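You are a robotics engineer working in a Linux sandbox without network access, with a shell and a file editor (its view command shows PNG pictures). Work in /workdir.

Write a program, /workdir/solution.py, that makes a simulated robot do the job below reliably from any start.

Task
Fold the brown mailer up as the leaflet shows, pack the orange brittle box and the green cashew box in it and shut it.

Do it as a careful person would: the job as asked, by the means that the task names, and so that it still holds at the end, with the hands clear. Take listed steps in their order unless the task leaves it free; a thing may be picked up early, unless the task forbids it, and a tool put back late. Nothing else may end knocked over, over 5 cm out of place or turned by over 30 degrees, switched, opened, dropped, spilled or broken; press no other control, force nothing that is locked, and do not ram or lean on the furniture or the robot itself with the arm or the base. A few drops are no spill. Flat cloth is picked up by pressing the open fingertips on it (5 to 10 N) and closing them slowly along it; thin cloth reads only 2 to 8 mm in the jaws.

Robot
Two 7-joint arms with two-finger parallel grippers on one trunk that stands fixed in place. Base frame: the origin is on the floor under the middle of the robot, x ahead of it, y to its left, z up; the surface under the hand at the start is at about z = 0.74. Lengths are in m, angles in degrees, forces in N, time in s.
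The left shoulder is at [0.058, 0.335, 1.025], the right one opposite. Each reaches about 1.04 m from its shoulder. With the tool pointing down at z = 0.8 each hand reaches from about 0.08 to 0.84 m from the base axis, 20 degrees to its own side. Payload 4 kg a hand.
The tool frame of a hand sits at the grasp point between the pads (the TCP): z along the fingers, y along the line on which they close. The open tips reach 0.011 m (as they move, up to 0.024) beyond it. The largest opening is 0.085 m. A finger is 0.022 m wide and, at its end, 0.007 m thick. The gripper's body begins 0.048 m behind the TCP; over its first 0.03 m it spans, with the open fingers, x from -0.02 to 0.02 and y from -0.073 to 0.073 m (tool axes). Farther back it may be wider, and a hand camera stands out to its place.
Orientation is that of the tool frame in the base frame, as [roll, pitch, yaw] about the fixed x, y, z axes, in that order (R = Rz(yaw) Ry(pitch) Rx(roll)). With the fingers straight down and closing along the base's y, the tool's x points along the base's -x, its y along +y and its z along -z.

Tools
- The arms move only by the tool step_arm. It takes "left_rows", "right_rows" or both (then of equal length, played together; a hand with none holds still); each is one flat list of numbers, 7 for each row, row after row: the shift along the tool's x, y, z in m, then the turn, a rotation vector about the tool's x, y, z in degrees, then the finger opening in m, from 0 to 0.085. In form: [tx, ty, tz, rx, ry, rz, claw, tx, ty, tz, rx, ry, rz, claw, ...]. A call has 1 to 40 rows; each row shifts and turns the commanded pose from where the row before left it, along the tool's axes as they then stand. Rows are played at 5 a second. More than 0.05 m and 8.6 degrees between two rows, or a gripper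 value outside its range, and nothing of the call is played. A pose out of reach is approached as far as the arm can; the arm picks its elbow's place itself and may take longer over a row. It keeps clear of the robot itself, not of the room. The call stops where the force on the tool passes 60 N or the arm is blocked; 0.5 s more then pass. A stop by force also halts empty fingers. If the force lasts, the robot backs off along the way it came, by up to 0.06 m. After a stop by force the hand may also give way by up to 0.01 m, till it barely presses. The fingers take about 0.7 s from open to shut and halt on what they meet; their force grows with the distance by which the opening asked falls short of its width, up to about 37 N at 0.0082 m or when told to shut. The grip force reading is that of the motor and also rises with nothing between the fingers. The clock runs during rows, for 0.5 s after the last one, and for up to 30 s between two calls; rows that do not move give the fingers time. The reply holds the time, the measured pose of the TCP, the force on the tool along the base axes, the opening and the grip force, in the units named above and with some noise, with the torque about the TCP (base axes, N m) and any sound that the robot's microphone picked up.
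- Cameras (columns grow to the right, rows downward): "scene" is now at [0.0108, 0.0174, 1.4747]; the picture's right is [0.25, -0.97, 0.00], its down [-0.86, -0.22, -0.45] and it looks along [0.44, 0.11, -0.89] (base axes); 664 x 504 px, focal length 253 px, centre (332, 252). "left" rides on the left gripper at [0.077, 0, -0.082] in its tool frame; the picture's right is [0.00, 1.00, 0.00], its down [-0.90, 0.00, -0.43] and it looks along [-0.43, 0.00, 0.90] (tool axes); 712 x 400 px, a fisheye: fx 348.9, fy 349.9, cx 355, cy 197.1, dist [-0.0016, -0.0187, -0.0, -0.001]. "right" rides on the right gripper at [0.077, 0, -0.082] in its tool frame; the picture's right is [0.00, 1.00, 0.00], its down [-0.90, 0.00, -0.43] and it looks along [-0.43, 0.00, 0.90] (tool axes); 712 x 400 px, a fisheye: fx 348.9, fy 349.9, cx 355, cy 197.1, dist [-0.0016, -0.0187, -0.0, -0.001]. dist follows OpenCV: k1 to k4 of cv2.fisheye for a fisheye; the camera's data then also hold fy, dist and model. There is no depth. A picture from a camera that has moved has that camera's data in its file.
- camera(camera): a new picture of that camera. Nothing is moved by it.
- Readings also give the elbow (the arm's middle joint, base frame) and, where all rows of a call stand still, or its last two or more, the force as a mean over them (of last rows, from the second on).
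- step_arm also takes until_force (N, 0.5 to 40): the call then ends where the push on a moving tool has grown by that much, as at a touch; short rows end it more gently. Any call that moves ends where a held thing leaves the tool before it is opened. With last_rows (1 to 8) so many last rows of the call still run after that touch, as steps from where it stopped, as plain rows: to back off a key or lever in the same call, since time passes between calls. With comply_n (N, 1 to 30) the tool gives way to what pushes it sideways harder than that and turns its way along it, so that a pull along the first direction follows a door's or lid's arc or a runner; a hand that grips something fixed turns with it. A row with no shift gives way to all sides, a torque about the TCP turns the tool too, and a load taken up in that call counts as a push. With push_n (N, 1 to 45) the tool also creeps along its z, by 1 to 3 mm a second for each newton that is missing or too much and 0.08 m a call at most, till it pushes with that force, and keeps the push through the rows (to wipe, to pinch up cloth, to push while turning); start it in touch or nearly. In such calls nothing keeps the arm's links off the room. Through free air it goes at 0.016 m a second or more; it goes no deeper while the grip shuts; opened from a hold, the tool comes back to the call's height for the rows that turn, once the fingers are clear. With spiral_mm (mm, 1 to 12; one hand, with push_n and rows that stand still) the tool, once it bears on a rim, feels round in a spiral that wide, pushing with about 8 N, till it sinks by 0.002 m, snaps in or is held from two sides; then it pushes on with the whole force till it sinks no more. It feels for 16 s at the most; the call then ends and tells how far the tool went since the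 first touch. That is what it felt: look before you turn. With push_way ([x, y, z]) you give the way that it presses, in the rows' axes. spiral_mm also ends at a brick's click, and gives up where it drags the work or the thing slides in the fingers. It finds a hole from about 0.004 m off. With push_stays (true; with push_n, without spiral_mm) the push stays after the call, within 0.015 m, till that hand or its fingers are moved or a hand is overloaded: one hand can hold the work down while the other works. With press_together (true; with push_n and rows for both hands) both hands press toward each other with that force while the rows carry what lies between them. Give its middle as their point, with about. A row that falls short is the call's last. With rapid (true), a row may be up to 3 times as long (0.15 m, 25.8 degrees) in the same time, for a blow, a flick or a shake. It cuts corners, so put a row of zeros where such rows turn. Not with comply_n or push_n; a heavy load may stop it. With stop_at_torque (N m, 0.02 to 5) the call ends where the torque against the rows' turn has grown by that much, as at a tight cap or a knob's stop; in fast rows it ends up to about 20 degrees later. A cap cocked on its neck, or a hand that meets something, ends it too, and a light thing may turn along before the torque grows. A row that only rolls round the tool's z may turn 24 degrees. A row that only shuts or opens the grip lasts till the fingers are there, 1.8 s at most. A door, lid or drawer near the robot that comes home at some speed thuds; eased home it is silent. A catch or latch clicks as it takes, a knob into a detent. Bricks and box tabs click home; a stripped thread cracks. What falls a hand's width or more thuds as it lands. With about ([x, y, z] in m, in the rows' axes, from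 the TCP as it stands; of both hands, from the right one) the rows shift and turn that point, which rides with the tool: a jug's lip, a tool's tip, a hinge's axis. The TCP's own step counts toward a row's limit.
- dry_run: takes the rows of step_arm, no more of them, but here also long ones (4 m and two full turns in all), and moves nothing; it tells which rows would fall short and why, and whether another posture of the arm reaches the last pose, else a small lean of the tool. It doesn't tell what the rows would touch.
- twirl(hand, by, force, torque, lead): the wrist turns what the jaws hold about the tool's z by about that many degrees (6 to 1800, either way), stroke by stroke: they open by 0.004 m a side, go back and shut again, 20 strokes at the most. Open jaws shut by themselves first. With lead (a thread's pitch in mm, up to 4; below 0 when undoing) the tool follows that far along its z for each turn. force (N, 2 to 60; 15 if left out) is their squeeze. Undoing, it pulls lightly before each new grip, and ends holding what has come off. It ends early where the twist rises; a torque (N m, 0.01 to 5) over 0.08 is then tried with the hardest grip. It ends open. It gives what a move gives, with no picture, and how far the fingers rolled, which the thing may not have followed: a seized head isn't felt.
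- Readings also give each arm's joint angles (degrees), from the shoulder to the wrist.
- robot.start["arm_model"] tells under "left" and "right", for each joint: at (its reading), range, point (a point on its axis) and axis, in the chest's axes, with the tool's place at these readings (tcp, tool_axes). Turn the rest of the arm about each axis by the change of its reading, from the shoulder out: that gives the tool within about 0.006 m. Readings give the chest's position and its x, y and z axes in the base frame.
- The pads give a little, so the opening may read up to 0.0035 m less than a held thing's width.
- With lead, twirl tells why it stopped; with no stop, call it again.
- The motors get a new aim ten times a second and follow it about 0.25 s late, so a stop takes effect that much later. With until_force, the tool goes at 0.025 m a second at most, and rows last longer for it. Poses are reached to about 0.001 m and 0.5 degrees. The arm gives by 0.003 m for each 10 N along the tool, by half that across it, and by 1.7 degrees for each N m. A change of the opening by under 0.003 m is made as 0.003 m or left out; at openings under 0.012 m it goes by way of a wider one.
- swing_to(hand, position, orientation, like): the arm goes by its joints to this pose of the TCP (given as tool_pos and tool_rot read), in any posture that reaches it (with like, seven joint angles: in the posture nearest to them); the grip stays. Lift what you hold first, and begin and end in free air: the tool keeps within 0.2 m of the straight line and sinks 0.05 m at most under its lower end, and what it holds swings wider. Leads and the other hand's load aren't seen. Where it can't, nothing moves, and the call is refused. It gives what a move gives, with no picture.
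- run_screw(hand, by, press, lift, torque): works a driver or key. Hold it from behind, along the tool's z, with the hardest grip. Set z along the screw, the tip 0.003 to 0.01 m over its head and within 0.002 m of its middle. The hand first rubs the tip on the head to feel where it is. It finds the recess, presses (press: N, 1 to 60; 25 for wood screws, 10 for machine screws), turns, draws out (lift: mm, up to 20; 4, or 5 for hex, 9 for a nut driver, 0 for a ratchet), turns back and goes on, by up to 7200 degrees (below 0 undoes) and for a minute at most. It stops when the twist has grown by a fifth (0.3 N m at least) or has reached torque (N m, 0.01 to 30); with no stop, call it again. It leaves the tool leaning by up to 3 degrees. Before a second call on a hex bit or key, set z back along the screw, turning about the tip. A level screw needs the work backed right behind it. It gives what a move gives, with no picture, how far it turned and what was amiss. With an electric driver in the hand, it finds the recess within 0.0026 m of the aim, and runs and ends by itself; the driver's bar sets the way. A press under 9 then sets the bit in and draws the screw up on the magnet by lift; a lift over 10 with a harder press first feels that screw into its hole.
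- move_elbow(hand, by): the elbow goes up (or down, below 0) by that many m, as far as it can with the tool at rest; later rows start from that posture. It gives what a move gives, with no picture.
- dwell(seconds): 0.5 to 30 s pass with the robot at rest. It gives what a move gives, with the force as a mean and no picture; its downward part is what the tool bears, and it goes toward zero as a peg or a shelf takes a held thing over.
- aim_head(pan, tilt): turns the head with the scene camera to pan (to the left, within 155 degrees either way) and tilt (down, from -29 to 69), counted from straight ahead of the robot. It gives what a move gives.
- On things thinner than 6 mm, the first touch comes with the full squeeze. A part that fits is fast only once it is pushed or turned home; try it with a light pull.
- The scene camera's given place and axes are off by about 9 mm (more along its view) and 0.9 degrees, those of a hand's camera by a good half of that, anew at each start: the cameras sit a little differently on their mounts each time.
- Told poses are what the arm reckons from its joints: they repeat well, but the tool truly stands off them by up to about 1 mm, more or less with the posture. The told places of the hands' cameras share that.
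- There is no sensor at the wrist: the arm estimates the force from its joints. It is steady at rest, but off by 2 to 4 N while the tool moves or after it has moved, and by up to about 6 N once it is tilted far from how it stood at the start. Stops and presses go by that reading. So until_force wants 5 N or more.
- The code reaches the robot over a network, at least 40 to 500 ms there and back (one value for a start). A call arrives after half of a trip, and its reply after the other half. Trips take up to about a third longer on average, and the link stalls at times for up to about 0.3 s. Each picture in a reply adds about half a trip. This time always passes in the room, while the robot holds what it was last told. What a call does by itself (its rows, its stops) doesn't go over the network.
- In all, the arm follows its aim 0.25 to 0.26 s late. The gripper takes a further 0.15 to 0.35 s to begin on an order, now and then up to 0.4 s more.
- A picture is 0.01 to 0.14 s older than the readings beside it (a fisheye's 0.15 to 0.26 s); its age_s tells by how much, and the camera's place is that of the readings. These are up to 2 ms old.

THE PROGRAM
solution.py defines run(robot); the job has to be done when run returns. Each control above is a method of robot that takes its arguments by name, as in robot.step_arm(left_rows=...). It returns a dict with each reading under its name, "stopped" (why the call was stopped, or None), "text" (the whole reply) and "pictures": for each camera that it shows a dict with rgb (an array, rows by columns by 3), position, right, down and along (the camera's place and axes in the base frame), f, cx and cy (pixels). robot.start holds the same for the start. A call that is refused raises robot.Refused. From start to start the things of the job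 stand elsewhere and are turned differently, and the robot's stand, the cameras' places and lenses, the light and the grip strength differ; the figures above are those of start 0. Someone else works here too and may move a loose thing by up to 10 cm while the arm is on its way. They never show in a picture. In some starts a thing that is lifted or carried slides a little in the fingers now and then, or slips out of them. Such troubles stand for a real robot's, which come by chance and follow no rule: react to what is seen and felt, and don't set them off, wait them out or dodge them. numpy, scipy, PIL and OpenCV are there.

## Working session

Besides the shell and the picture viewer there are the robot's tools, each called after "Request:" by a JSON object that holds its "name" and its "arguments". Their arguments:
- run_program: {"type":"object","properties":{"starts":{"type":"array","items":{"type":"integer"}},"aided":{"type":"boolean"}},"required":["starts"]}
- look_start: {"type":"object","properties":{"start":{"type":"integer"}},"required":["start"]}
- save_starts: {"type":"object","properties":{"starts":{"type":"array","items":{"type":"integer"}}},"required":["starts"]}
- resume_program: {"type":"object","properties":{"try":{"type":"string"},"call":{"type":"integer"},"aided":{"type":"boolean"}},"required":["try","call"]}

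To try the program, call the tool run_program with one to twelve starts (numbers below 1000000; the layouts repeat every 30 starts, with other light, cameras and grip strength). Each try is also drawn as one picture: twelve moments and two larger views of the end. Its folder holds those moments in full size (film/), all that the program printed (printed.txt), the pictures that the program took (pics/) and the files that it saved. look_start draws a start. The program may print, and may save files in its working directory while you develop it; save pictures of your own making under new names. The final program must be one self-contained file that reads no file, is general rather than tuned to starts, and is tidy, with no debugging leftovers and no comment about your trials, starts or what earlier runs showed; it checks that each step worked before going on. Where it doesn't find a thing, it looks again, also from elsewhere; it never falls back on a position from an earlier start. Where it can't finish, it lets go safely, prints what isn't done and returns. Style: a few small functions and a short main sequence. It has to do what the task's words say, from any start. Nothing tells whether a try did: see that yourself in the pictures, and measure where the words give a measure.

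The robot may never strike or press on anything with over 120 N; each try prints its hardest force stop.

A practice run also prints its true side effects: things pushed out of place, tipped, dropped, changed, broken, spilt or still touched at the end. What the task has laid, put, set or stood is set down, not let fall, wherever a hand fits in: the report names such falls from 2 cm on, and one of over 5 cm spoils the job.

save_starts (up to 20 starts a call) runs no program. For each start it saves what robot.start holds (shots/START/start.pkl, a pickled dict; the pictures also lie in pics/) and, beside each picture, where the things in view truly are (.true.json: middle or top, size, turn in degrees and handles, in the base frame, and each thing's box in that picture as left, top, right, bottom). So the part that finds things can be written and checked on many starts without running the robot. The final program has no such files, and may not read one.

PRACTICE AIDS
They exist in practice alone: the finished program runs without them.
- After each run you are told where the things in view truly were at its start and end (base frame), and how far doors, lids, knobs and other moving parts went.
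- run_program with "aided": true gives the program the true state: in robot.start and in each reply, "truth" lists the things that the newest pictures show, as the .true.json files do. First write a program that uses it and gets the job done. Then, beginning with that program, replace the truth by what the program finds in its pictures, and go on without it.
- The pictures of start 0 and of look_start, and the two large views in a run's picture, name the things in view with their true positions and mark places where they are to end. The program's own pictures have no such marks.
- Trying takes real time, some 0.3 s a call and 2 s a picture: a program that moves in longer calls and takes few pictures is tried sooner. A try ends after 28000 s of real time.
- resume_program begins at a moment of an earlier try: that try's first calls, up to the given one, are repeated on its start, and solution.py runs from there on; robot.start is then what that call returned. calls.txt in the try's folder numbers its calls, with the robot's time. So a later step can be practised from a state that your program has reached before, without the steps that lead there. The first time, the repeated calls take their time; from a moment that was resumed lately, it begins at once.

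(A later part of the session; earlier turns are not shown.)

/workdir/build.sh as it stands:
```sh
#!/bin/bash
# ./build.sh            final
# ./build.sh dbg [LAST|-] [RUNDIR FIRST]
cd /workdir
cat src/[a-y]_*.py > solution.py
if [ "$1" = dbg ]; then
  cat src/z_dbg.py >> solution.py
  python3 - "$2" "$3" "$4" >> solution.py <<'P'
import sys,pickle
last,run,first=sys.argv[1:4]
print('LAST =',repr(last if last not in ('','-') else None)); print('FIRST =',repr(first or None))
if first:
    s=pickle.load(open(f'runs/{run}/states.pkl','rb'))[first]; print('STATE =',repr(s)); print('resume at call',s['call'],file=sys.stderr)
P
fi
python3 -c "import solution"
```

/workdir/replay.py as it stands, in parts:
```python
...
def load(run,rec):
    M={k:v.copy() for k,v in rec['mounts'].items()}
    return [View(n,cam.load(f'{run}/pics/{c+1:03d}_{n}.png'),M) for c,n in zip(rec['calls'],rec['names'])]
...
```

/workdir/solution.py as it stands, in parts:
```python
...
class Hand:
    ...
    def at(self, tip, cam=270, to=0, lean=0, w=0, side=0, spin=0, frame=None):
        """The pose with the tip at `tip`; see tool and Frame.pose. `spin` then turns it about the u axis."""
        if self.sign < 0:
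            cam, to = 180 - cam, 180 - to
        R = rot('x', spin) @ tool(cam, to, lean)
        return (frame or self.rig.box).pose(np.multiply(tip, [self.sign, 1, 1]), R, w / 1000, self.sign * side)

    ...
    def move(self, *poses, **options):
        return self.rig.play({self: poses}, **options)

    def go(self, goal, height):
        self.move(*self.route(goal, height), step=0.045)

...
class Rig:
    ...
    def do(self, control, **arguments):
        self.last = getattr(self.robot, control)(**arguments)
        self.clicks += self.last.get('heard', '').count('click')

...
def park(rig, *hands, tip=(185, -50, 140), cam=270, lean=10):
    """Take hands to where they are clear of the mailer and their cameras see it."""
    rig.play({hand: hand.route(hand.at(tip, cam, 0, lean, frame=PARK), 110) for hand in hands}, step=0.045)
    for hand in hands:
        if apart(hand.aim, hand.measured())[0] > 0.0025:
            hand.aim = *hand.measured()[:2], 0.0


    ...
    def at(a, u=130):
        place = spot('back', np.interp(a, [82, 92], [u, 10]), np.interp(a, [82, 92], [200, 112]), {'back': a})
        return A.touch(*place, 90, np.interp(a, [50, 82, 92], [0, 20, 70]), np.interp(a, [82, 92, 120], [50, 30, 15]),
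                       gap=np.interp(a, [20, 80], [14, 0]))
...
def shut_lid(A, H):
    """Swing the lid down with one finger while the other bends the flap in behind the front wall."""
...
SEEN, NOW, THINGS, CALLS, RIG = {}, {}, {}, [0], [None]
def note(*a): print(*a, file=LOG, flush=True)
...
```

View /workdir/runs/054_start2/film.png

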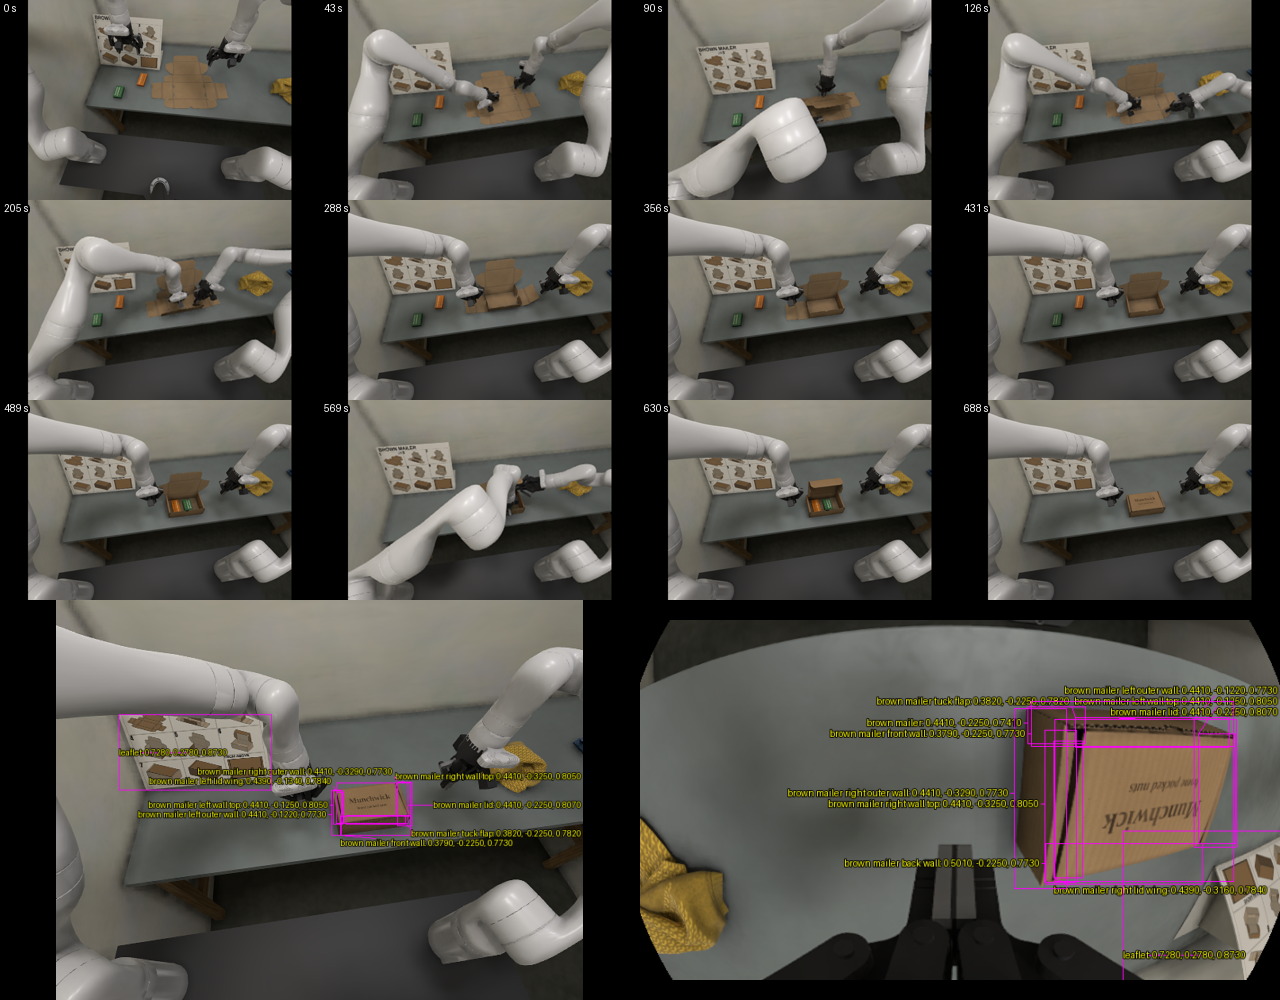

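```bash
cd /workdir && python3 - <<'E'
import json,glob
f=sorted(glob.glob('shots/2/pics/*scene.true.json'))[0]
d=json.load(open(f))
for t in (d if isinstance(d,list) else d.get('things',d)):
    if 'lid' in t['name'] or 'flap' in t['name'] or t['name']=='brown mailer' or 'box' in t['name']: print(t)
E
cat runs/054_start2/printed.txt | tail -20; cat dry.py | head -80
```

```text
{'name': 'brown mailer', 'centre': [0.482, -0.13, 0.741], 'size': [0.206, 0.123, 0.003], 'yaw': -85.0, 'tilt': 0, 'foot_top_z': [0.74, 0.743], 'box': [364, 208, 451, 251]}
{'name': 'orange brittle box', 'centre': [0.53, 0.176, 0.749], 'size': [0.095, 0.045, 0.018], 'yaw': -7.0, 'tilt': 0, 'foot_top_z': [0.74, 0.758], 'box': [274, 184, 301, 219]}
{'name': 'green cashew box', 'centre': [0.421, 0.306, 0.75], 'size': [0.08, 0.05, 0.02], 'yaw': -1.0, 'tilt': 0, 'foot_top_z': [0.74, 0.76], 'box': [214, 216, 244, 249]}
{'name': 'brown mailer right lid wing', 'centre': [0.677, -0.228, 0.741], 'handles': [[0.692, -0.249, 0.741]], 'moves': 'turns', 'axis': [-1.0, -0.09, 0.0], 'pivot': [0.672, -0.205, 0.741], 'now': 0.0, 'shut_open': [90.0, 0.0], 'box': [431, 157, 453, 188]}
{'name': 'brown mailer lid', 'centre': [0.665, -0.113, 0.741], 'moves': 'turns', 'axis': [0.09, -1.0, 0.0], 'pivot': [0.606, -0.118, 0.741], 'now': -0.0, 'shut_open': [90.0, 0.0], 'box': [365, 155, 436, 189]}
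solution.py:829: RuntimeWarning: invalid value encountered in scalar divide
  x = (e[0]*d[1]-e[1]*d[0]) / (np.linalg.norm(e)*np.linalg.norm(d))
"""Run the plan against a fake robot; report clearance of the hands to leaflets, back wall, each other and the card."""
import sys, json, pickle, numpy as np, geo
from scipy.spatial import cKDTree
src=''.join(open(f).read() for f in sorted(__import__('glob').glob('src/[a-y]_*.py')))
S={}; exec(src,S); globals().update({k:v for k,v in S.items() if not k.startswith('__')})
LEAF={}
for s in range(30):
    for c in ['scene','left','right']:
        for t in json.load(open(f'shots/{s}/pics/000_{c}.true.json'))['things']:
            if t['name']=='leaflet':
                a,b=np.meshgrid(np.linspace(-0.21,0.21,85),np.linspace(0,1,60)); a,b=a.ravel(),b.ravel()
                P=np.vstack([np.c_[a,-0.0965+0.135*b,0.74+0.265*b],np.c_[a,0.0965-0.058*b,0.74+0.265*b]])
                LEAF[s]=P@rot('z',t['yaw']).T+[*t['centre'][:2],0]
ids=np.concatenate([np.full(len(p),s) for s,p in LEAF.items()]); TREE=cKDTree(np.vstack(list(LEAF.values())))
class Fake:
    def __init__(s):
        s.pose={h:(np.array([0.44,y,1.09]),DOWN,0.0) for h,y in (('left',0.15),('right',-0.25))}; s.trace=[]; s.start=s.reply()
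    def reply(s):
        r={'stopped':None,'text':''}
        for h,(p,R,w) in s.pose.items(): r.update({h+'_tool_pos':p,h+'_tool_rot':Rot.from_matrix(R).as_euler('xyz',degrees=True),h+'_width':w,h+'_elbow':[0,0,0],h+'_force':[0,0,0]})
        return r
    def step_arm(s,left_rows=None,right_rows=None,**k):
        rows={h:np.reshape(x,(-1,7)) for h,x in (('left',left_rows),('right',right_rows)) if x}
        for i in range(len(next(iter(rows.values())))):
            for h,x in rows.items():
                p,R,_=s.pose[h]; assert np.linalg.norm(x[i,:3])<=0.05 and np.linalg.norm(x[i,3:6])<=8.6
                s.pose[h]=p+R@x[i,:3],R@Rot.from_rotvec(x[i,3:6],degrees=True).as_matrix(),x[i,6]
            s.trace.append(dict(s.pose))
        return s.reply()
    def __getattr__(s,n): return lambda **k: s.reply()
Hand.expect_grip=lambda *a:None
def fake_look(rig,*ch):
    park(rig,*rig.hands)
    for c in ch[:1]: rig.angles.update(c)
S['look']=fake_look; _drag=S['drag']
def fake_drag(rig,turn,hub): _drag(rig,turn,hub); rig.box=Frame(hub[0]-0.065,hub[1],-90)
S['drag']=fake_drag; Rig.views=lambda *a,**k:[]; S['fit']=lambda v,c,s,f,a,calibrate=False:(1,f,a)
S['find_carton']=lambda v,c,near=None,floor=0:near or Frame(0.45,0.2,30)
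O=Frame(0,0,0); O.o[2]=0
MINE = {'front':'F','back':'B','lid':'LID','flap':'T', **{f'{s} {n}': s[0] + k for s in ('left','right') for n, k in (('front ear','fe'),('back ear','be'),('outer','o'),('top','t'),('inner','i'),('wing','w'))}}
def report(name,trace,box,before,after):
    moving={MINE[k] for k in after if abs(after[k]-before.get(k,0))>13}
    for _ in range(4): moving|={k for k,v in geo.PANELS.items() if v[0] in moving}
    ang={MINE[k]:v for k,v in after.items()}
    best={}
    def keep(k,v,x=''):
        if v<best.get(k,(1e9,))[0]: best[k]=(v,x)
    for n,t in enumerate(trace):
        C={h:geo.cloud((p,R,round(w,2)),O) for h,(p,R,w) in t.items()}
        L,R_=C['left'][0][::5]/1000,C['right'][0][::5]/1000
        d,j=TREE.query(L,distance_upper_bound=0.06); i=d.argmin()
        if d[i]<1: keep('leaflet',d[i]*1000,f"layout {ids[j[i]]} {geo.NAMES[C['left'][1][::5][i]]} row {n}")
        keep('wall',800-1000*max(L[:,0].max(),R_[:,0].max()),f'row {n}')
        d=cKDTree(L).query(R_,distance_upper_bound=0.04)[0].min()
        if d<1: keep('hands',d*1000,f'row {n}')
        for h,(p,R,w) in t.items():
            P,part=geo.cloud((p,R,round(w,2)),box); P,part=P[::3],part[::3]
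            for k,v in geo.panel_dist(P,ang).items():
                v=np.where(part<4,v+(99 if k=='base' else 0),v); i=v.argmin()
                if k not in moving and v[i]<6: keep(h[0].upper()+'/'+k,v[i],f'{geo.NAMES[part[i]]} {n}')
            e=p-0.313*R[:,2]-[0.058,0.335 if h=='left' else -0.335,1.025]
            keep('near '+h,np.linalg.norm(e)*1000-260,f'row {n}'); keep('far '+h,734-np.linalg.norm(e)*1000,f'row {n}')
    print(f'{name:12s} {len(trace):4d} rows', '; '.join(f'{k} {v:.0f} ({x})' for k,(v,x) in best.items() if v<30))
if __name__=='__main__':
    robot=Fake(); rig=Rig(robot)
    for name,step,*a in plan(rig):
        robot.trace=[]; before=dict(rig.angles); step(*a)
        if len(sys.argv)<2 or any(x in name for x in sys.argv[1:]): report(name,robot.trace,rig.box,before,rig.angles)
```

```bash
cd /workdir && ./build.sh dbg - 054_start2 lid && cat >> solution.py <<'E'
def _lid2(A, H):
    shut_lid(A, H)
    park(A.rig, H)
    for z, t in ((64, 1), (61, 1), (58, 1), (58, 10), (54, 10), (54, 30)):
        A.go(A.at([0, -48, 85]), 100)
        A.move(A.at([0, -48, z]), step=0.006)
        A.rig.do('dwell', seconds=t)
        note('   ', z, t, {k: NOW[k] for k in ('LID', 'T', 'F', 'B', 'lw', 'rw')})
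        A.move(A.at([0, -48, 85]), step=0.006)
        A.rig.do('dwell', seconds=5)
        note('   ->', {k: NOW[k] for k in ('LID', 'T', 'F', 'B', 'lw', 'rw')})
    A.rig.do('dwell', seconds=30)
    note('   ->', {k: NOW[k] for k in ('LID', 'T', 'F', 'B', 'lw', 'rw')})
def _plan(rig):
    yield 'lid', _lid2, rig.right, rig.left
E
```

```text
resume at call 275
```

Request:
{"name": "resume_program", "arguments": {"try": "054_start2", "call": 275, "aided": true}}

```text
start 2: the program ran to its end; ended at 836 s after 43 calls; force stops 0; side effects: none; picture: runs/055_start2/film.png
truly, at the start (base frame, m): brown mailer middle [0.482, -0.13, 0.741], turned -85.0 degrees; orange brittle box middle [0.53, 0.176, 0.749], turned -7.0 degrees; brown mailer inside top [0.486, -0.13, 0.743], turned -85.0 degrees; green cashew box middle [0.421, 0.306, 0.75], turned -1.0 degrees; brown mailer right outer wall middle [0.494, -0.264, 0.741], turned to 0.0 degrees (shut 90.0, open 0.0); brown mailer right wall top middle [0.497, -0.299, 0.741], turned to 0.0 degrees (shut 90.0, open 0.0); brown mailer right front ear middle [0.402, -0.265, 0.741], turned to -0.0 degrees (shut 90.0, open 0.0); brown mailer right back ear middle [0.585, -0.248, 0.741], turned to 0.0 degrees (shut 90.0, open 0.0); brown mailer right inner wall middle [0.5, -0.333, 0.741], turned to 0.0 degrees (shut 90.0, open 0.0); brown mailer front wall middle [0.389, -0.139, 0.741], turned to 0.0 degrees (shut 90.0, open 0.0); brown mailer back wall middle [0.574, -0.121, 0.741], turned to -0.0 degrees (shut 90.0, open 0.0); leaflet middle [0.728, 0.278, 0.873], turned -92.0 degrees; brown mailer right lid wing middle [0.677, -0.228, 0.741], turned to 0.0 degrees (shut 90.0,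 open 0.0); brown mailer left inner wall middle [0.463, 0.073, 0.741], turned to 0.0 degrees (shut 90.0, open 0.0); brown mailer lid middle [0.665, -0.113, 0.741], turned to -0.0 degrees (shut 90.0, open 0.0); brown mailer left wall top middle [0.466, 0.039, 0.741], turned to 0.0 degrees (shut 90.0, open 0.0)
truly, at the end (base frame, m): brown mailer middle [0.441, -0.224, 0.741], turned -90.0 degrees; orange brittle box middle [0.442, -0.175, 0.752], turned -179.0 degrees; brown mailer inside top [0.445, -0.224, 0.743], turned -90.0 degrees; green cashew box middle [0.444, -0.249, 0.753], turned 180.0 degrees; brown mailer lid middle [0.441, -0.224, 0.806], turned to 87.7 degrees (shut 90.0, open 0.0); brown mailer tuck flap middle [0.382, -0.224, 0.78], turned to 91.9 degrees (shut 90.0, open 0.0); brown mailer front wall middle [0.379, -0.224, 0.773], turned to 89.4 degrees (shut 90.0, open 0.0); brown mailer left wall top middle [0.44, -0.124, 0.805], turned to 89.7 degrees (shut 90.0, open 0.0); brown mailer right wall top middle [0.441, -0.324, 0.805], turned to 90.2 degrees (shut 90.0, open 0.0); brown mailer left lid wing middle [0.439, -0.132, 0.783], turned to 91.0 degrees (shut 90.0, open 0.0); brown mailer right lid wing middle [0.44, -0.315, 0.783], turned to 92.0 degrees (shut 90.0, open 0.0); brown mailer left front ear middle [0.406, -0.124, 0.772], turned to 89.5 degrees (shut 90.0, open 0.0); brown mailer right front ear middle [0.407, -0.324, 0.772], turned to 89.5 degrees (shut 90.0, open 0.0); brown mailer left inner wall middle [0.44, -0.127, 0.774], turned to 89.6 degrees (shut 90.0, open 0.0); brown mailer right inner wall middle [0.441, -0.32, 0.773], turned to 89.1 degrees (shut 90.0, open 0.0); brown mailer back wall middle [0.502, -0.224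, 0.773], turned to 90.8 degrees (shut 90.0, open 0.0)
truly, parts that move: brown mailer right outer wall turns from 90 (shut) to 0 (open) degrees: 0 at the start, 0 to 90.4 on the way, 89.6 at the end; brown mailer right wall top turns from 90 (shut) to 0 (open) degrees: 0 at the start, 0 to 94.3 on the way, 90.2 at the end; brown mailer right front ear turns from 90 (shut) to 0 (open) degrees: -0 at the start, -0 to 90.1 on the way, 89.5 at the end; brown mailer right back ear turns from 90 (shut) to 0 (open) degrees: 0 at the start, 0 to 90.1 on the way, 89.6 at the end; brown mailer right inner wall turns from 90 (shut) to 0 (open) degrees: 0 at the start, 0 to 110.9 on the way, 89.1 at the end; brown mailer front wall turns from 90 (shut) to 0 (open) degrees: 0 at the start, 0 to 92.2 on the way, 89.4 at the end; brown mailer back wall turns from 90 (shut) to 0 (open) degrees: -0 at the start, -0 to 91.2 on the way, 90.8 at the end; brown mailer right lid wing turns from 90 (shut) to 0 (open) degrees: 0 at the start, 0 to 155.7 on the way, 92 at the end
solution.py:829: RuntimeWarning: invalid value encountered in scalar divide
  x = (e[0]*d[1]-e[1]*d[0]) / (np.linalg.norm(e)*np.linalg.norm(d))
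```

```bash
cd /workdir && ./lg 1 200 | tail -48
```

```text
284 shut_lid.dwell L-107,1,62 f-3,-1,21 R-39,-44,50 w85 f0,1,1 | M2,-0 y-0.1
285 shut_lid L-107,1,62 f-4,-1,21 R-39,-64,110 w85 f-1,1,-0 | M2,-0 y-0.1
286 park L-107,1,62 f-3,-1,20 R189,-32,141 f-2,-1,-1 | M2,-0 y-0.1
287 park L-183,-30,139 f0,2,2 R189,-32,141 f-1,0,-1 | M2,-0 y0.1
288 _lid2 L-183,-30,138 f1,2,1 R1,-49,86 f-2,1,-1 | M2,-0 y0.1
289 _lid2 L-182,-30,139 f1,2,1 R1,-49,65 f-1,1,-1 | M2,-0 y0.1
290 _lid2.dwell L-182,-30,139 f1,2,1 R1,-49,65 f-1,1,-1 | M2,-0 y0.1
    64 1 {'LID': 89.8, 'T': 89.8, 'F': 89.2, 'B': 91.1, 'lw': 91.0, 'rw': 92.0}
291 _lid2 L-182,-30,139 f1,2,1 R1,-48,86 f0,0,-3 | M2,-0 y0.1
292 _lid2.dwell L-182,-30,139 f1,2,1 R1,-49,86 f0,0,-3 | M2,-0 y0.1
   -> {'LID': 89.8, 'T': 89.8, 'F': 89.2, 'B': 91.1, 'lw': 91.0, 'rw': 92.0}
293 _lid2 L-182,-30,139 f1,2,1 R1,-49,86 f0,0,-3 | M2,-0 y0.1
294 _lid2 L-182,-30,139 f0,2,1 R1,-49,62 f-1,-0,2 | M2,-0 y0.1
295 _lid2.dwell L-182,-30,139 f0,2,1 R1,-49,62 f-1,-0,0 | M2,-0 y0.1
    61 1 {'LID': 91.1, 'T': 88.5, 'F': 89.2, 'B': 91.1, 'lw': 91.0, 'rw': 92.0}
296 _lid2 L-182,-30,139 f0,2,1 R1,-48,86 f-1,0,-1 | M2,-0 y0.1
297 _lid2.dwell L-182,-30,139 f0,2,1 R1,-49,86 f-1,0,-1 | M2,-0 y0.1
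   -> {'LID': 90.9, 'T': 88.7, 'F': 89.2, 'B': 91.1, 'lw': 91.0, 'rw': 92.0}
298 _lid2 L-182,-30,139 f0,1,1 R1,-49,86 f-1,0,-1 | M2,-0 y0.1
299 _lid2 L-182,-30,139 f0,1,1 R1,-48,62 f-0,0,6 | M2,-0 y0.1
300 _lid2.dwell L-182,-30,139 f0,1,1 R1,-48,62 f-0,0,6 | M2,-0 y0.1
    58 1 {'LID': 91.1, 'T': 88.5, 'F': 89.3, 'B': 91.1, 'lw': 91.0, 'rw': 92.0}
301 _lid2 L-182,-30,139 f0,1,1 R1,-48,86 f0,2,-1 | M2,-0 y0.1
302 _lid2.dwell L-182,-30,139 f0,2,1 R1,-49,86 f0,2,-1 | M2,-0 y0.1
   -> {'LID': 91.1, 'T': 88.5, 'F': 89.3, 'B': 91.1, 'lw': 91.0, 'rw': 92.0}
303 _lid2 L-182,-30,139 f0,1,1 R1,-49,86 f0,2,-1 | M2,-0 y0.1
304 _lid2 L-182,-30,139 f0,1,1 R1,-48,61 f0,2,8 | M2,-0 y0.1
305 _lid2.dwell L-182,-30,139 f0,1,1 R1,-48,61 f0,2,8 | M2,-0 y0.0
    58 10 {'LID': 91.1, 'T': 88.5, 'F': 89.3, 'B': 91.1, 'lw': 91.0, 'rw': 92.0}
306 _lid2 L-182,-30,139 f0,1,1 R1,-48,86 f-1,2,-1 | M2,-0 y0.0
307 _lid2.dwell L-182,-30,139 f0,1,1 R1,-49,86 f-1,2,-1 | M2,-0 y0.0
   -> {'LID': 91.0, 'T': 88.6, 'F': 89.3, 'B': 91.1, 'lw': 91.0, 'rw': 92.0}
308 _lid2 L-182,-30,139 f0,1,1 R1,-49,86 f-1,2,-1 | M2,-0 y0.0
309 _lid2 L-183,-30,139 f0,1,1 R2,-48,61 f2,-1,18 | M2,-0 y0.0
310 _lid2.dwell L-183,-30,139 f0,1,1 R1,-48,61 f2,-1,18 | M2,-0 y0.0
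    54 10 {'LID': 91.5, 'T': 88.1, 'F': 89.4, 'B': 90.7, 'lw': 91.0, 'rw': 92.0}
311 _lid2 L-182,-30,139 f0,1,1 R1,-49,86 f-0,2,-1 | M2,-0 y0.0
312 _lid2.dwell L-182,-30,139 f0,2,1 R1,-49,86 f-0,2,-1 | M2,-0 y0.0
   -> {'LID': 87.7, 'T': 91.8, 'F': 89.4, 'B': 90.8, 'lw': 91.0, 'rw': 92.0}
313 _lid2 L-182,-30,139 f0,2,2 R1,-49,86 f-0,2,-1 | M2,-0 y0.0
314 _lid2 L-183,-30,139 f0,1,2 R1,-48,61 f1,-2,17 | M2,-0 y0.0
315 _lid2.dwell L-183,-30,139 f1,1,2 R0,-48,61 f1,-1,16 | M2,1 y0.0
    54 30 {'LID': 91.5, 'T': 88.1, 'F': 89.4, 'B': 90.7, 'lw': 91.0, 'rw': 92.0}
316 _lid2 L-182,-30,139 f1,1,2 R1,-49,86 f0,0,-1 | M2,1 y0.0
317 _lid2.dwell L-182,-30,139 f1,1,2 R1,-49,86 f0,0,-1 | M2,1 y0.0
   -> {'LID': 87.7, 'T': 91.9, 'F': 89.4, 'B': 90.8, 'lw': 91.0, 'rw': 92.0}
318 _lid2.dwell L-182,-30,139 f1,1,2 R1,-49,86 f0,0,-1 | M2,1 y0.0
   -> {'LID': 87.7, 'T': 91.9, 'F': 89.4, 'B': 90.8, 'lw': 91.0, 'rw': 92.0}
```

```bash
cd /workdir && cat replay.py sheet.py; python3 - <<'E'
import cv2,numpy as np
ims=[cv2.imread(f'runs/054_start2/pics/{n}.png') for n in ('328_scene','329_left','330_right')]
a=cv2.resize(ims[0][180:330,310:460],None,fx=3.2,fy=3.2,interpolation=cv2.INTER_CUBIC)
b=cv2.resize(ims[1][60:340,20:360],None,fx=480/280,fy=480/280,interpolation=cv2.INTER_CUBIC)
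c=cv2.resize(ims[2][60:340,350:690],None,fx=480/280,fy=480/280,interpolation=cv2.INTER_CUBIC)
cv2.imwrite('m.png',np.hstack([a,b,c]))
E
```

```text
"""replay.py RUN [index ...]: redo recorded fits offline; with indices, draw them."""
import sys,glob,pickle,cam
S={}; exec(''.join(open(f).read() for f in sorted(glob.glob('src/[a-y]_*.py'))),S); globals().update({k:v for k,v in S.items() if not k.startswith('__')})
def load(run,rec):
    M={k:v.copy() for k,v in rec['mounts'].items()}
    return [View(n,cam.load(f'{run}/pics/{c+1:03d}_{n}.png'),M) for c,n in zip(rec['calls'],rec['names'])]
def draw(views,colour,shape,frame,angles):
    ims=[]
    for v in views:
        im=v.data['rgb'][:,:,::-1].copy(); im[v.clear==0]=im[v.clear==0]//2+np.uint8([60,0,0])
        n,p,nr=v.outline(shape(frame,angles)); o=v.edges(colour,p,nr,3)
        for q,x in zip(p,o): cv2.circle(im,tuple(np.round(q).astype(int)),1,(0,255,0) if abs(x)<2 else (0,0,255),-1)
        ims.append(cv2.copyMakeBorder(im[:400],0,0,0,712-im.shape[1],0))
    ims+=[ims[0]*0]*(-len(ims)%3)
    return np.vstack([np.hstack(ims[i:i+3]) for i in range(0,len(ims),3)])
if __name__=='__main__':
    run=glob.glob(f'runs/{sys.argv[1]}*')[0]; R=pickle.load(open(run+'/fits.pkl','rb')); ims=[]
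    for i,rec in enumerate(R):
        if sys.argv[2:] and str(i) not in sys.argv[2:]: continue
        V=load(run,rec); shape=mailer_shape if rec['colour']=='brown' else carton_shape(rec['colour'])
        sh,f,a=fit(V,rec['colour'],shape,Frame(*rec['frame']),rec['angles'],not rec['angles'] and rec['colour']=='brown')
        t=rec['true']
        print(i,rec['calls'],f'{sh:.2f}',t and ((f.o[:2]-t[:2])*1000).round(1),t and round((f.yaw-t[2]+90)%180-90,1),' '.join(f"{k}={v:.0f}/{rec['now'].get(k,-99):.0f}" for k,v in a.items()))
        if sys.argv[2:]: ims.append(draw(V,rec['colour'],shape,f,a))
    if ims: cv2.imwrite('m.png',np.vstack(ims))
"""sheet.py RUN call... : side-by-side pictures with those call numbers (as in log.txt)."""
import sys,cv2,glob,numpy as np
run=glob.glob(f'runs/{sys.argv[1]}*')[0]
ims=[cv2.imread(glob.glob(f'{run}/pics/{int(c)+1:03d}_*.png')[0]) for c in sys.argv[2:]]
ims=[cv2.copyMakeBorder(i[:400],0,0,0,712-i.shape[1],0) for i in ims]
n=min(3,len(ims)); ims+=[ims[0]*0]*(-len(ims)%n)
cv2.imwrite('m.png',np.vstack([np.hstack(ims[i:i+n]) for i in range(0,len(ims),n)]))
```

View /workdir/m.png

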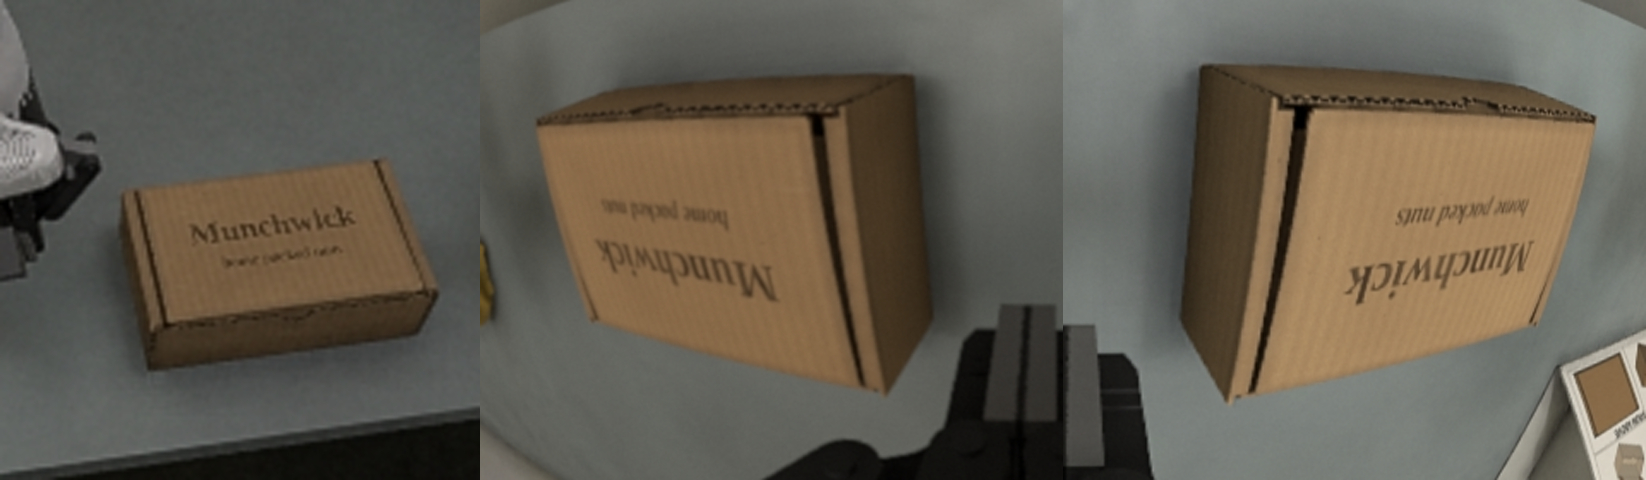

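```bash
cd /workdir
python3 - <<'E'
import pickle
for r in ('053_start2','054_start2'):
    for k,s in pickle.load(open(f'runs/{r}/states.pkl','rb')).items(): print(r,k,s['call'],[round(x,3) for x in s['box']],{a:round(b) for a,b in s['angles'].items()} if k in('back','front','right ears','slide','right side') else '')
E
cat room2.py | head -40; cat tab.py; python3 tab.py
```

```text
053_start2 ready 0 [0.45, -0.23, -90.0] 
053_start2 square 4 [0.45, -0.23, -90.0] 
053_start2 calibrate 14 [0.457, -0.223, 271.445] 
053_start2 lift back 21 [0.458, -0.218, 271.252] 
053_start2 back 36 [0.459, -0.219, 271.288] {'back': 18, 'right back ear': 11}
053_start2 lift front 47 [0.46, -0.22, 271.269] 
053_start2 front 62 [0.461, -0.222, 271.304] {'back': 78, 'right back ear': 5, 'front': 14}
053_start2 right ears 72 [0.466, -0.224, 273.313] {'back': 75, 'right back ear': 5, 'front': 79}
053_start2 left ears 88 [0.467, -0.225, 273.395] 
053_start2 slide 105 [0.467, -0.224, 273.377] {'back': 74, 'right back ear': 87, 'front': 75, 'right front ear': 88, 'left back ear': 87, 'left front ear': 88}
053_start2 right lift 115 [0.484, -0.22, 270.866] 
053_start2 right side 126 [0.486, -0.212, 270.388] {'back': 73, 'right back ear': 87, 'front': 76, 'right front ear': 88, 'left back ear': 86, 'left front ear': 88, 'right outer': 32, 'right inner': 26}
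054_start2 right lift 115 [0.484, -0.22, 270.866] 
054_start2 right side 137 [0.486, -0.22, 270.762] {'back': 73, 'right back ear': 86, 'front': 76, 'right front ear': 88, 'left back ear': 86, 'left front ear': 88, 'right outer': 36, 'right inner': 24}
054_start2 shift 154 [0.487, -0.219, 270.656] 
054_start2 left lift 162 [0.436, -0.219, -90.198] 
054_start2 left side 186 [0.436, -0.221, -90.478] 
054_start2 orange 202 [0.437, -0.22, -91.028] 
054_start2 green 220 [0.437, -0.22, -91.084] 
054_start2 flap 237 [0.437, -0.22, -91.094] 
054_start2 right wing 249 [0.44, -0.222, -89.545] 
054_start2 left wing 262 [0.44, -0.221, -89.711] 
054_start2 lid 275 [0.44, -0.222, -89.851] 
import cv2,numpy as np,cam
ims=[]
for i in (10,21,18,12,24,29,14,22,9,11,20,26):
    c=cam.load(f'shots/{i}/pics/000_scene.png')
    im=cam.plane(c,(0,0,0.74),(0,-1,0),(1,0,0),(-0.35,0.75),(0.15,1.0),0.0028)[:,:,::-1].copy()
    for x in (0.3,0.33,0.78,0.8): cv2.line(im,(0,int((1.0-x)/0.0028)),(400,int((1.0-x)/0.0028)),(0,0,255),1)
    for y in (0.03,-0.5): cv2.line(im,(int((0.35-y)/0.0028),0),(int((0.35-y)/0.0028),400),(255,0,0),1)
    cv2.putText(im,str(i),(3,15),0,0.55,(0,255,255),2); ims.append(im[:300,:390])
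cv2.imwrite('m.png',np.vstack([np.hstack(ims[r*4:r*4+4]) for r in range(3)]))
import json,glob,pickle
for s in range(30):
    T={}
    for c in ['scene','left','right']:
        for t in json.load(open(f'shots/{s}/pics/000_{c}.true.json'))['things']:
            T[t['name']]=t
    d=pickle.load(open(f'shots/{s}/start.pkl','rb'))
    out=f'{s:2d} '
    for n,t in T.items():
        if 'moves' in t: continue
        if 'inside' in n: out+=f" in {t['size']}"; continue
        out+=f"| {n[:9]} {t.get('centre')} {t.get('size')} {t.get('yaw')} "
    print(out)
    if s==0: print(list(T))
 0 | brown mai [0.364, -0.151, 0.741] [0.206, 0.123, 0.003] -96.0 | orange br [0.382, 0.297, 0.749] [0.095, 0.045, 0.018] -34.0  in [0.162, 0.096]| green cas [0.429, 0.153, 0.75] [0.08, 0.05, 0.02] -27.0 | leaflet [0.674, 0.261, 0.873] [0.42, 0.193, 0.265] -92.0 
['brown mailer', 'orange brittle box', 'brown mailer inside', 'green cashew box', 'leaflet', 'brown mailer back wall', 'brown mailer left inner wall', 'brown mailer lid', 'brown mailer left back ear', 'brown mailer left outer wall', 'brown mailer right back ear', 'brown mailer left lid wing', 'brown mailer left wall top', 'brown mailer front wall', 'brown mailer right outer wall', 'brown mailer right lid wing']
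 1 | brown mai [0.354, -0.075, 0.741] [0.206, 0.123, 0.003] -89.0 | orange br [0.498, 0.169, 0.749] [0.095, 0.045, 0.018] -169.0  in [0.162, 0.096]| green cas [0.456, 0.252, 0.75] [0.08, 0.05, 0.02] -166.0 | leaflet [0.684, 0.27, 0.873] [0.42, 0.193, 0.265] -90.0 
 2 | brown mai [0.482, -0.13, 0.741] [0.206, 0.123, 0.003] -85.0 | orange br [0.53, 0.176, 0.749] [0.095, 0.045, 0.018] -7.0  in [0.162, 0.096]| green cas [0.421, 0.306, 0.75] [0.08, 0.05, 0.02] -1.0 | leaflet [0.728, 0.278, 0.873] [0.42, 0.193, 0.265] -92.0 
 3 | brown mai [0.408, -0.102, 0.741] [0.206, 0.123, 0.003] -94.0 | orange br [0.435, 0.285, 0.749] [0.095, 0.045, 0.018] 44.0  in [0.162, 0.096]| green cas [0.529, 0.123, 0.75] [0.08, 0.05, 0.02] 69.0 | leaflet [0.684, 0.27, 0.873] [0.42, 0.193, 0.265] -90.0 
 4 | brown mai [0.482, -0.141, 0.741] [0.206, 0.123, 0.003] -68.0 | orange br [0.41, 0.308, 0.749] [0.095, 0.045, 0.018] 34.0  in [0.162, 0.096]| green cas [0.457, 0.19, 0.75] [0.08, 0.05, 0.02] 161.0 | leaflet [0.72, 0.357, 0.873] [0.42, 0.193, 0.265] -92.0 
 5 | brown mai [0.332, -0.128, 0.741] [0.206, 0.123, 0.003] -102.0 | orange br [0.33, 0.2, 0.749] [0.095, 0.045, 0.018] 47.0  in [0.162, 0.096]| green cas [0.487, 0.209, 0.75] [0.08, 0.05, 0.02] -6.0 | leaflet [0.684, 0.27, 0.873] [0.42, 0.193, 0.265] -90.0 
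 6 | brown mai [0.503, -0.119, 0.741] [0.206, 0.123, 0.003] 114.0 | orange br [0.326, 0.246, 0.749] [0.095, 0.045, 0.018] 53.0  in [0.162, 0.096]| green cas [0.496, 0.222, 0.75] [0.08, 0.05, 0.02] 85.0 | leaflet [0.684, 0.27, 0.873] [0.42, 0.193, 0.265] -90.0 
 7 | brown mai [0.353, -0.098, 0.741] [0.206, 0.123, 0.003] -113.0 | orange br [0.509, 0.12, 0.749] [0.095, 0.045, 0.018] -47.0  in [0.162, 0.096]| green cas [0.44, 0.295, 0.75] [0.08, 0.05, 0.02] 10.0 | leaflet [0.684, 0.27, 0.873] [0.42, 0.193, 0.265] -90.0 
 8 | brown mai [0.422, -0.005, 0.741] [0.206, 0.123, 0.003] -102.0 | orange br [0.392, 0.426, 0.749] [0.095, 0.045, 0.018] 37.0  in [0.162, 0.096]| green cas [0.452, 0.295, 0.75] [0.08, 0.05, 0.02] 138.0 | leaflet [0.707, 0.358, 0.873] [0.42, 0.193, 0.265] -87.0 
 9 | brown mai [0.471, -0.209, 0.741] [0.206, 0.123, 0.003] -63.0 | orange br [0.427, 0.177, 0.749] [0.095, 0.045, 0.018] -43.0  in [0.162, 0.096]| green cas [0.458, 0.299, 0.75] [0.08, 0.05, 0.02] -138.0 
10 | brown mai [0.36, -0.123, 0.741] [0.206, 0.123, 0.003] -82.0 | orange br [0.321, 0.172, 0.749] [0.095, 0.045, 0.018] -175.0  in [0.162, 0.096]| green cas [0.379, 0.268, 0.75] [0.08, 0.05, 0.02] 132.0 | leaflet [0.628, 0.253, 0.873] [0.42, 0.193, 0.265] -100.0 
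11 | brown mai [0.46, -0.067, 0.741] [0.206, 0.123, 0.003] -138.0 | orange br [0.415, 0.197, 0.749] [0.095, 0.045, 0.018] 135.0  in [0.162, 0.096]| green cas [0.533, 0.265, 0.75] [0.08, 0.05, 0.02] -49.0 
12 | brown mai [0.34, -0.104, 0.741] [0.206, 0.123, 0.003] -119.0 | orange br [0.345, 0.212, 0.749] [0.095, 0.045, 0.018] -31.0  in [0.162, 0.096]| green cas [0.479, 0.23, 0.75] [0.08, 0.05, 0.02] 43.0 | leaflet [0.65, 0.26, 0.873] [0.42, 0.193, 0.265] -91.0 
13 | brown mai [0.442, -0.097, 0.741] [0.206, 0.123, 0.003] -108.0 | orange br [0.347, 0.228, 0.749] [0.095, 0.045, 0.018] -19.0  in [0.162, 0.096]| green cas [0.466, 0.253, 0.75] [0.08, 0.05, 0.02] 66.0 | leaflet [0.662, 0.272, 0.873] [0.42, 0.193, 0.265] -91.0 
14 | brown mai [0.467, -0.082, 0.741] [0.206, 0.123, 0.003] -123.0 | orange br [0.425, 0.18, 0.749] [0.095, 0.045, 0.018] 4.0  in [0.162, 0.096]| green cas [0.474, 0.286, 0.75] [0.08, 0.05, 0.02] 61.0 | leaflet [0.778, 0.245, 0.873] [0.42, 0.193, 0.265] -91.0 
15 | brown mai [0.459, -0.171, 0.741] [0.206, 0.123, 0.003] -81.0 | orange br [0.357, 0.13, 0.749] [0.095, 0.045, 0.018] -4.0  in [0.162, 0.096]| green cas [0.447, 0.323, 0.75] [0.08, 0.05, 0.02] 160.0 | leaflet [0.656, 0.264, 0.873] [0.42, 0.193, 0.265] -85.0 
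16 | brown mai [0.345, -0.081, 0.741] [0.206, 0.123, 0.003] -84.0 | orange br [0.346, 0.354, 0.749] [0.095, 0.045, 0.018] -118.0  in [0.162, 0.096]| green cas [0.313, 0.213, 0.75] [0.08, 0.05, 0.02] 9.0 | leaflet [0.664, 0.299, 0.873] [0.42, 0.193, 0.265] -92.0 
17 | brown mai [0.338, -0.07, 0.741] [0.206, 0.123, 0.003] -98.0 | orange br [0.314, 0.244, 0.749] [0.095, 0.045, 0.018] 150.0  in [0.162, 0.096]| green cas [0.496, 0.147, 0.75] [0.08, 0.05, 0.02] -83.0 | leaflet [0.676, 0.316, 0.873] [0.42, 0.193, 0.265] -90.0 
18 | brown mai [0.337, -0.061, 0.741] [0.206, 0.123, 0.003] -110.0 | orange br [0.301, 0.185, 0.749] [0.095, 0.045, 0.018] -73.0  in [0.162, 0.096]| green cas [0.416, 0.272, 0.75] [0.08, 0.05, 0.02] 121.0 | leaflet [0.645, 0.276, 0.873] [0.42, 0.193, 0.265] -93.0 
19 | brown mai [0.379, -0.045, 0.741] [0.206, 0.123, 0.003] -113.0 | orange br [0.348, 0.278, 0.749] [0.095, 0.045, 0.018] 73.0  in [0.162, 0.096]| green cas [0.467, 0.283, 0.75] [0.08, 0.05, 0.02] 159.0 | leaflet [0.664, 0.306, 0.873] [0.42, 0.193, 0.265] -90.0 
20 | brown mai [0.446, -0.065, 0.741] [0.206, 0.123, 0.003] -95.0 | orange br [0.608, 0.258, 0.749] [0.095, 0.045, 0.018] 172.0  in [0.162, 0.096]| green cas [0.468, 0.327, 0.75] [0.08, 0.05, 0.02] -175.0 
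21 | brown mai [0.391, -0.115, 0.741] [0.206, 0.123, 0.003] -84.0 | orange br [0.285, 0.25, 0.749] [0.095, 0.045, 0.018] 22.0  in [0.162, 0.096]| green cas [0.415, 0.282, 0.75] [0.08, 0.05, 0.02] -168.0 | leaflet [0.63, 0.301, 0.873] [0.42, 0.193, 0.265] -98.0 
22 | brown mai [0.516, -0.159, 0.741] [0.206, 0.123, 0.003] 18.0 | orange br [0.336, 0.266, 0.749] [0.095, 0.045, 0.018] 96.0  in [0.162, 0.096]| green cas [0.57, 0.163, 0.75] [0.08, 0.05, 0.02] -101.0 | leaflet [0.734, 0.27, 0.873] [0.42, 0.193, 0.265] -90.0 
23 | brown mai [0.422, -0.135, 0.741] [0.206, 0.123, 0.003] 162.0 | orange br [0.416, 0.128, 0.749] [0.095, 0.045, 0.018] -28.0  in [0.162, 0.096]| green cas [0.499, 0.299, 0.75] [0.08, 0.05, 0.02] -126.0 | leaflet [0.684, 0.27, 0.873] [0.42, 0.193, 0.265] -90.0 
24 | brown mai [0.528, -0.094, 0.741] [0.206, 0.123, 0.003] -112.0 | orange br [0.496, 0.387, 0.749] [0.095, 0.045, 0.018] -10.0  in [0.162, 0.096]| green cas [0.6, 0.251, 0.75] [0.08, 0.05, 0.02] 49.0 | leaflet [0.784, 0.32, 0.873] [0.42, 0.193, 0.265] -90.0 
25 | brown mai [0.461, -0.058, 0.741] [0.206, 0.123, 0.003] -84.0 | orange br [0.376, 0.356, 0.749] [0.095, 0.045, 0.018] 136.0  in [0.162, 0.096]| green cas [0.51, 0.39, 0.75] [0.08, 0.05, 0.02] -79.0 | leaflet [0.702, 0.359, 0.873] [0.42, 0.193, 0.265] -92.0 
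26 | brown mai [0.496, -0.098, 0.741] [0.206, 0.123, 0.003] -97.0 | orange br [0.403, 0.232, 0.749] [0.095, 0.045, 0.018] -147.0  in [0.162, 0.096]| green cas [0.328, 0.078, 0.75] [0.08, 0.05, 0.02] 74.0 | leaflet [0.726, 0.272, 0.873] [0.42, 0.193, 0.265] -90.0 
27 | brown mai [0.396, -0.061, 0.741] [0.206, 0.123, 0.003] -109.0 | orange br [0.301, 0.207, 0.749] [0.095, 0.045, 0.018] -33.0  in [0.162, 0.096]| green cas [0.513, 0.31, 0.75] [0.08, 0.05, 0.02] -116.0 | leaflet [0.674, 0.28, 0.873] [0.42, 0.193, 0.265] -91.0 
28 | brown mai [0.34, -0.126, 0.741] [0.206, 0.123, 0.003] -106.0 | orange br [0.352, 0.246, 0.749] [0.095, 0.045, 0.018] -84.0  in [0.162, 0.096]| green cas [0.453, 0.195, 0.75] [0.08, 0.05, 0.02] 153.0 | leaflet [0.679, 0.276, 0.873] [0.42, 0.193, 0.265] -91.0 
29 | brown mai [0.441, -0.084, 0.741] [0.206, 0.123, 0.003] -120.0 | orange br [0.44, 0.199, 0.749] [0.095, 0.045, 0.018] -168.0  in [0.162, 0.096]| green cas [0.561, 0.258, 0.75] [0.08, 0.05, 0.02] 78.0 | leaflet [0.784, 0.27, 0.873] [0.42, 0.193, 0.265] -90.0 
```

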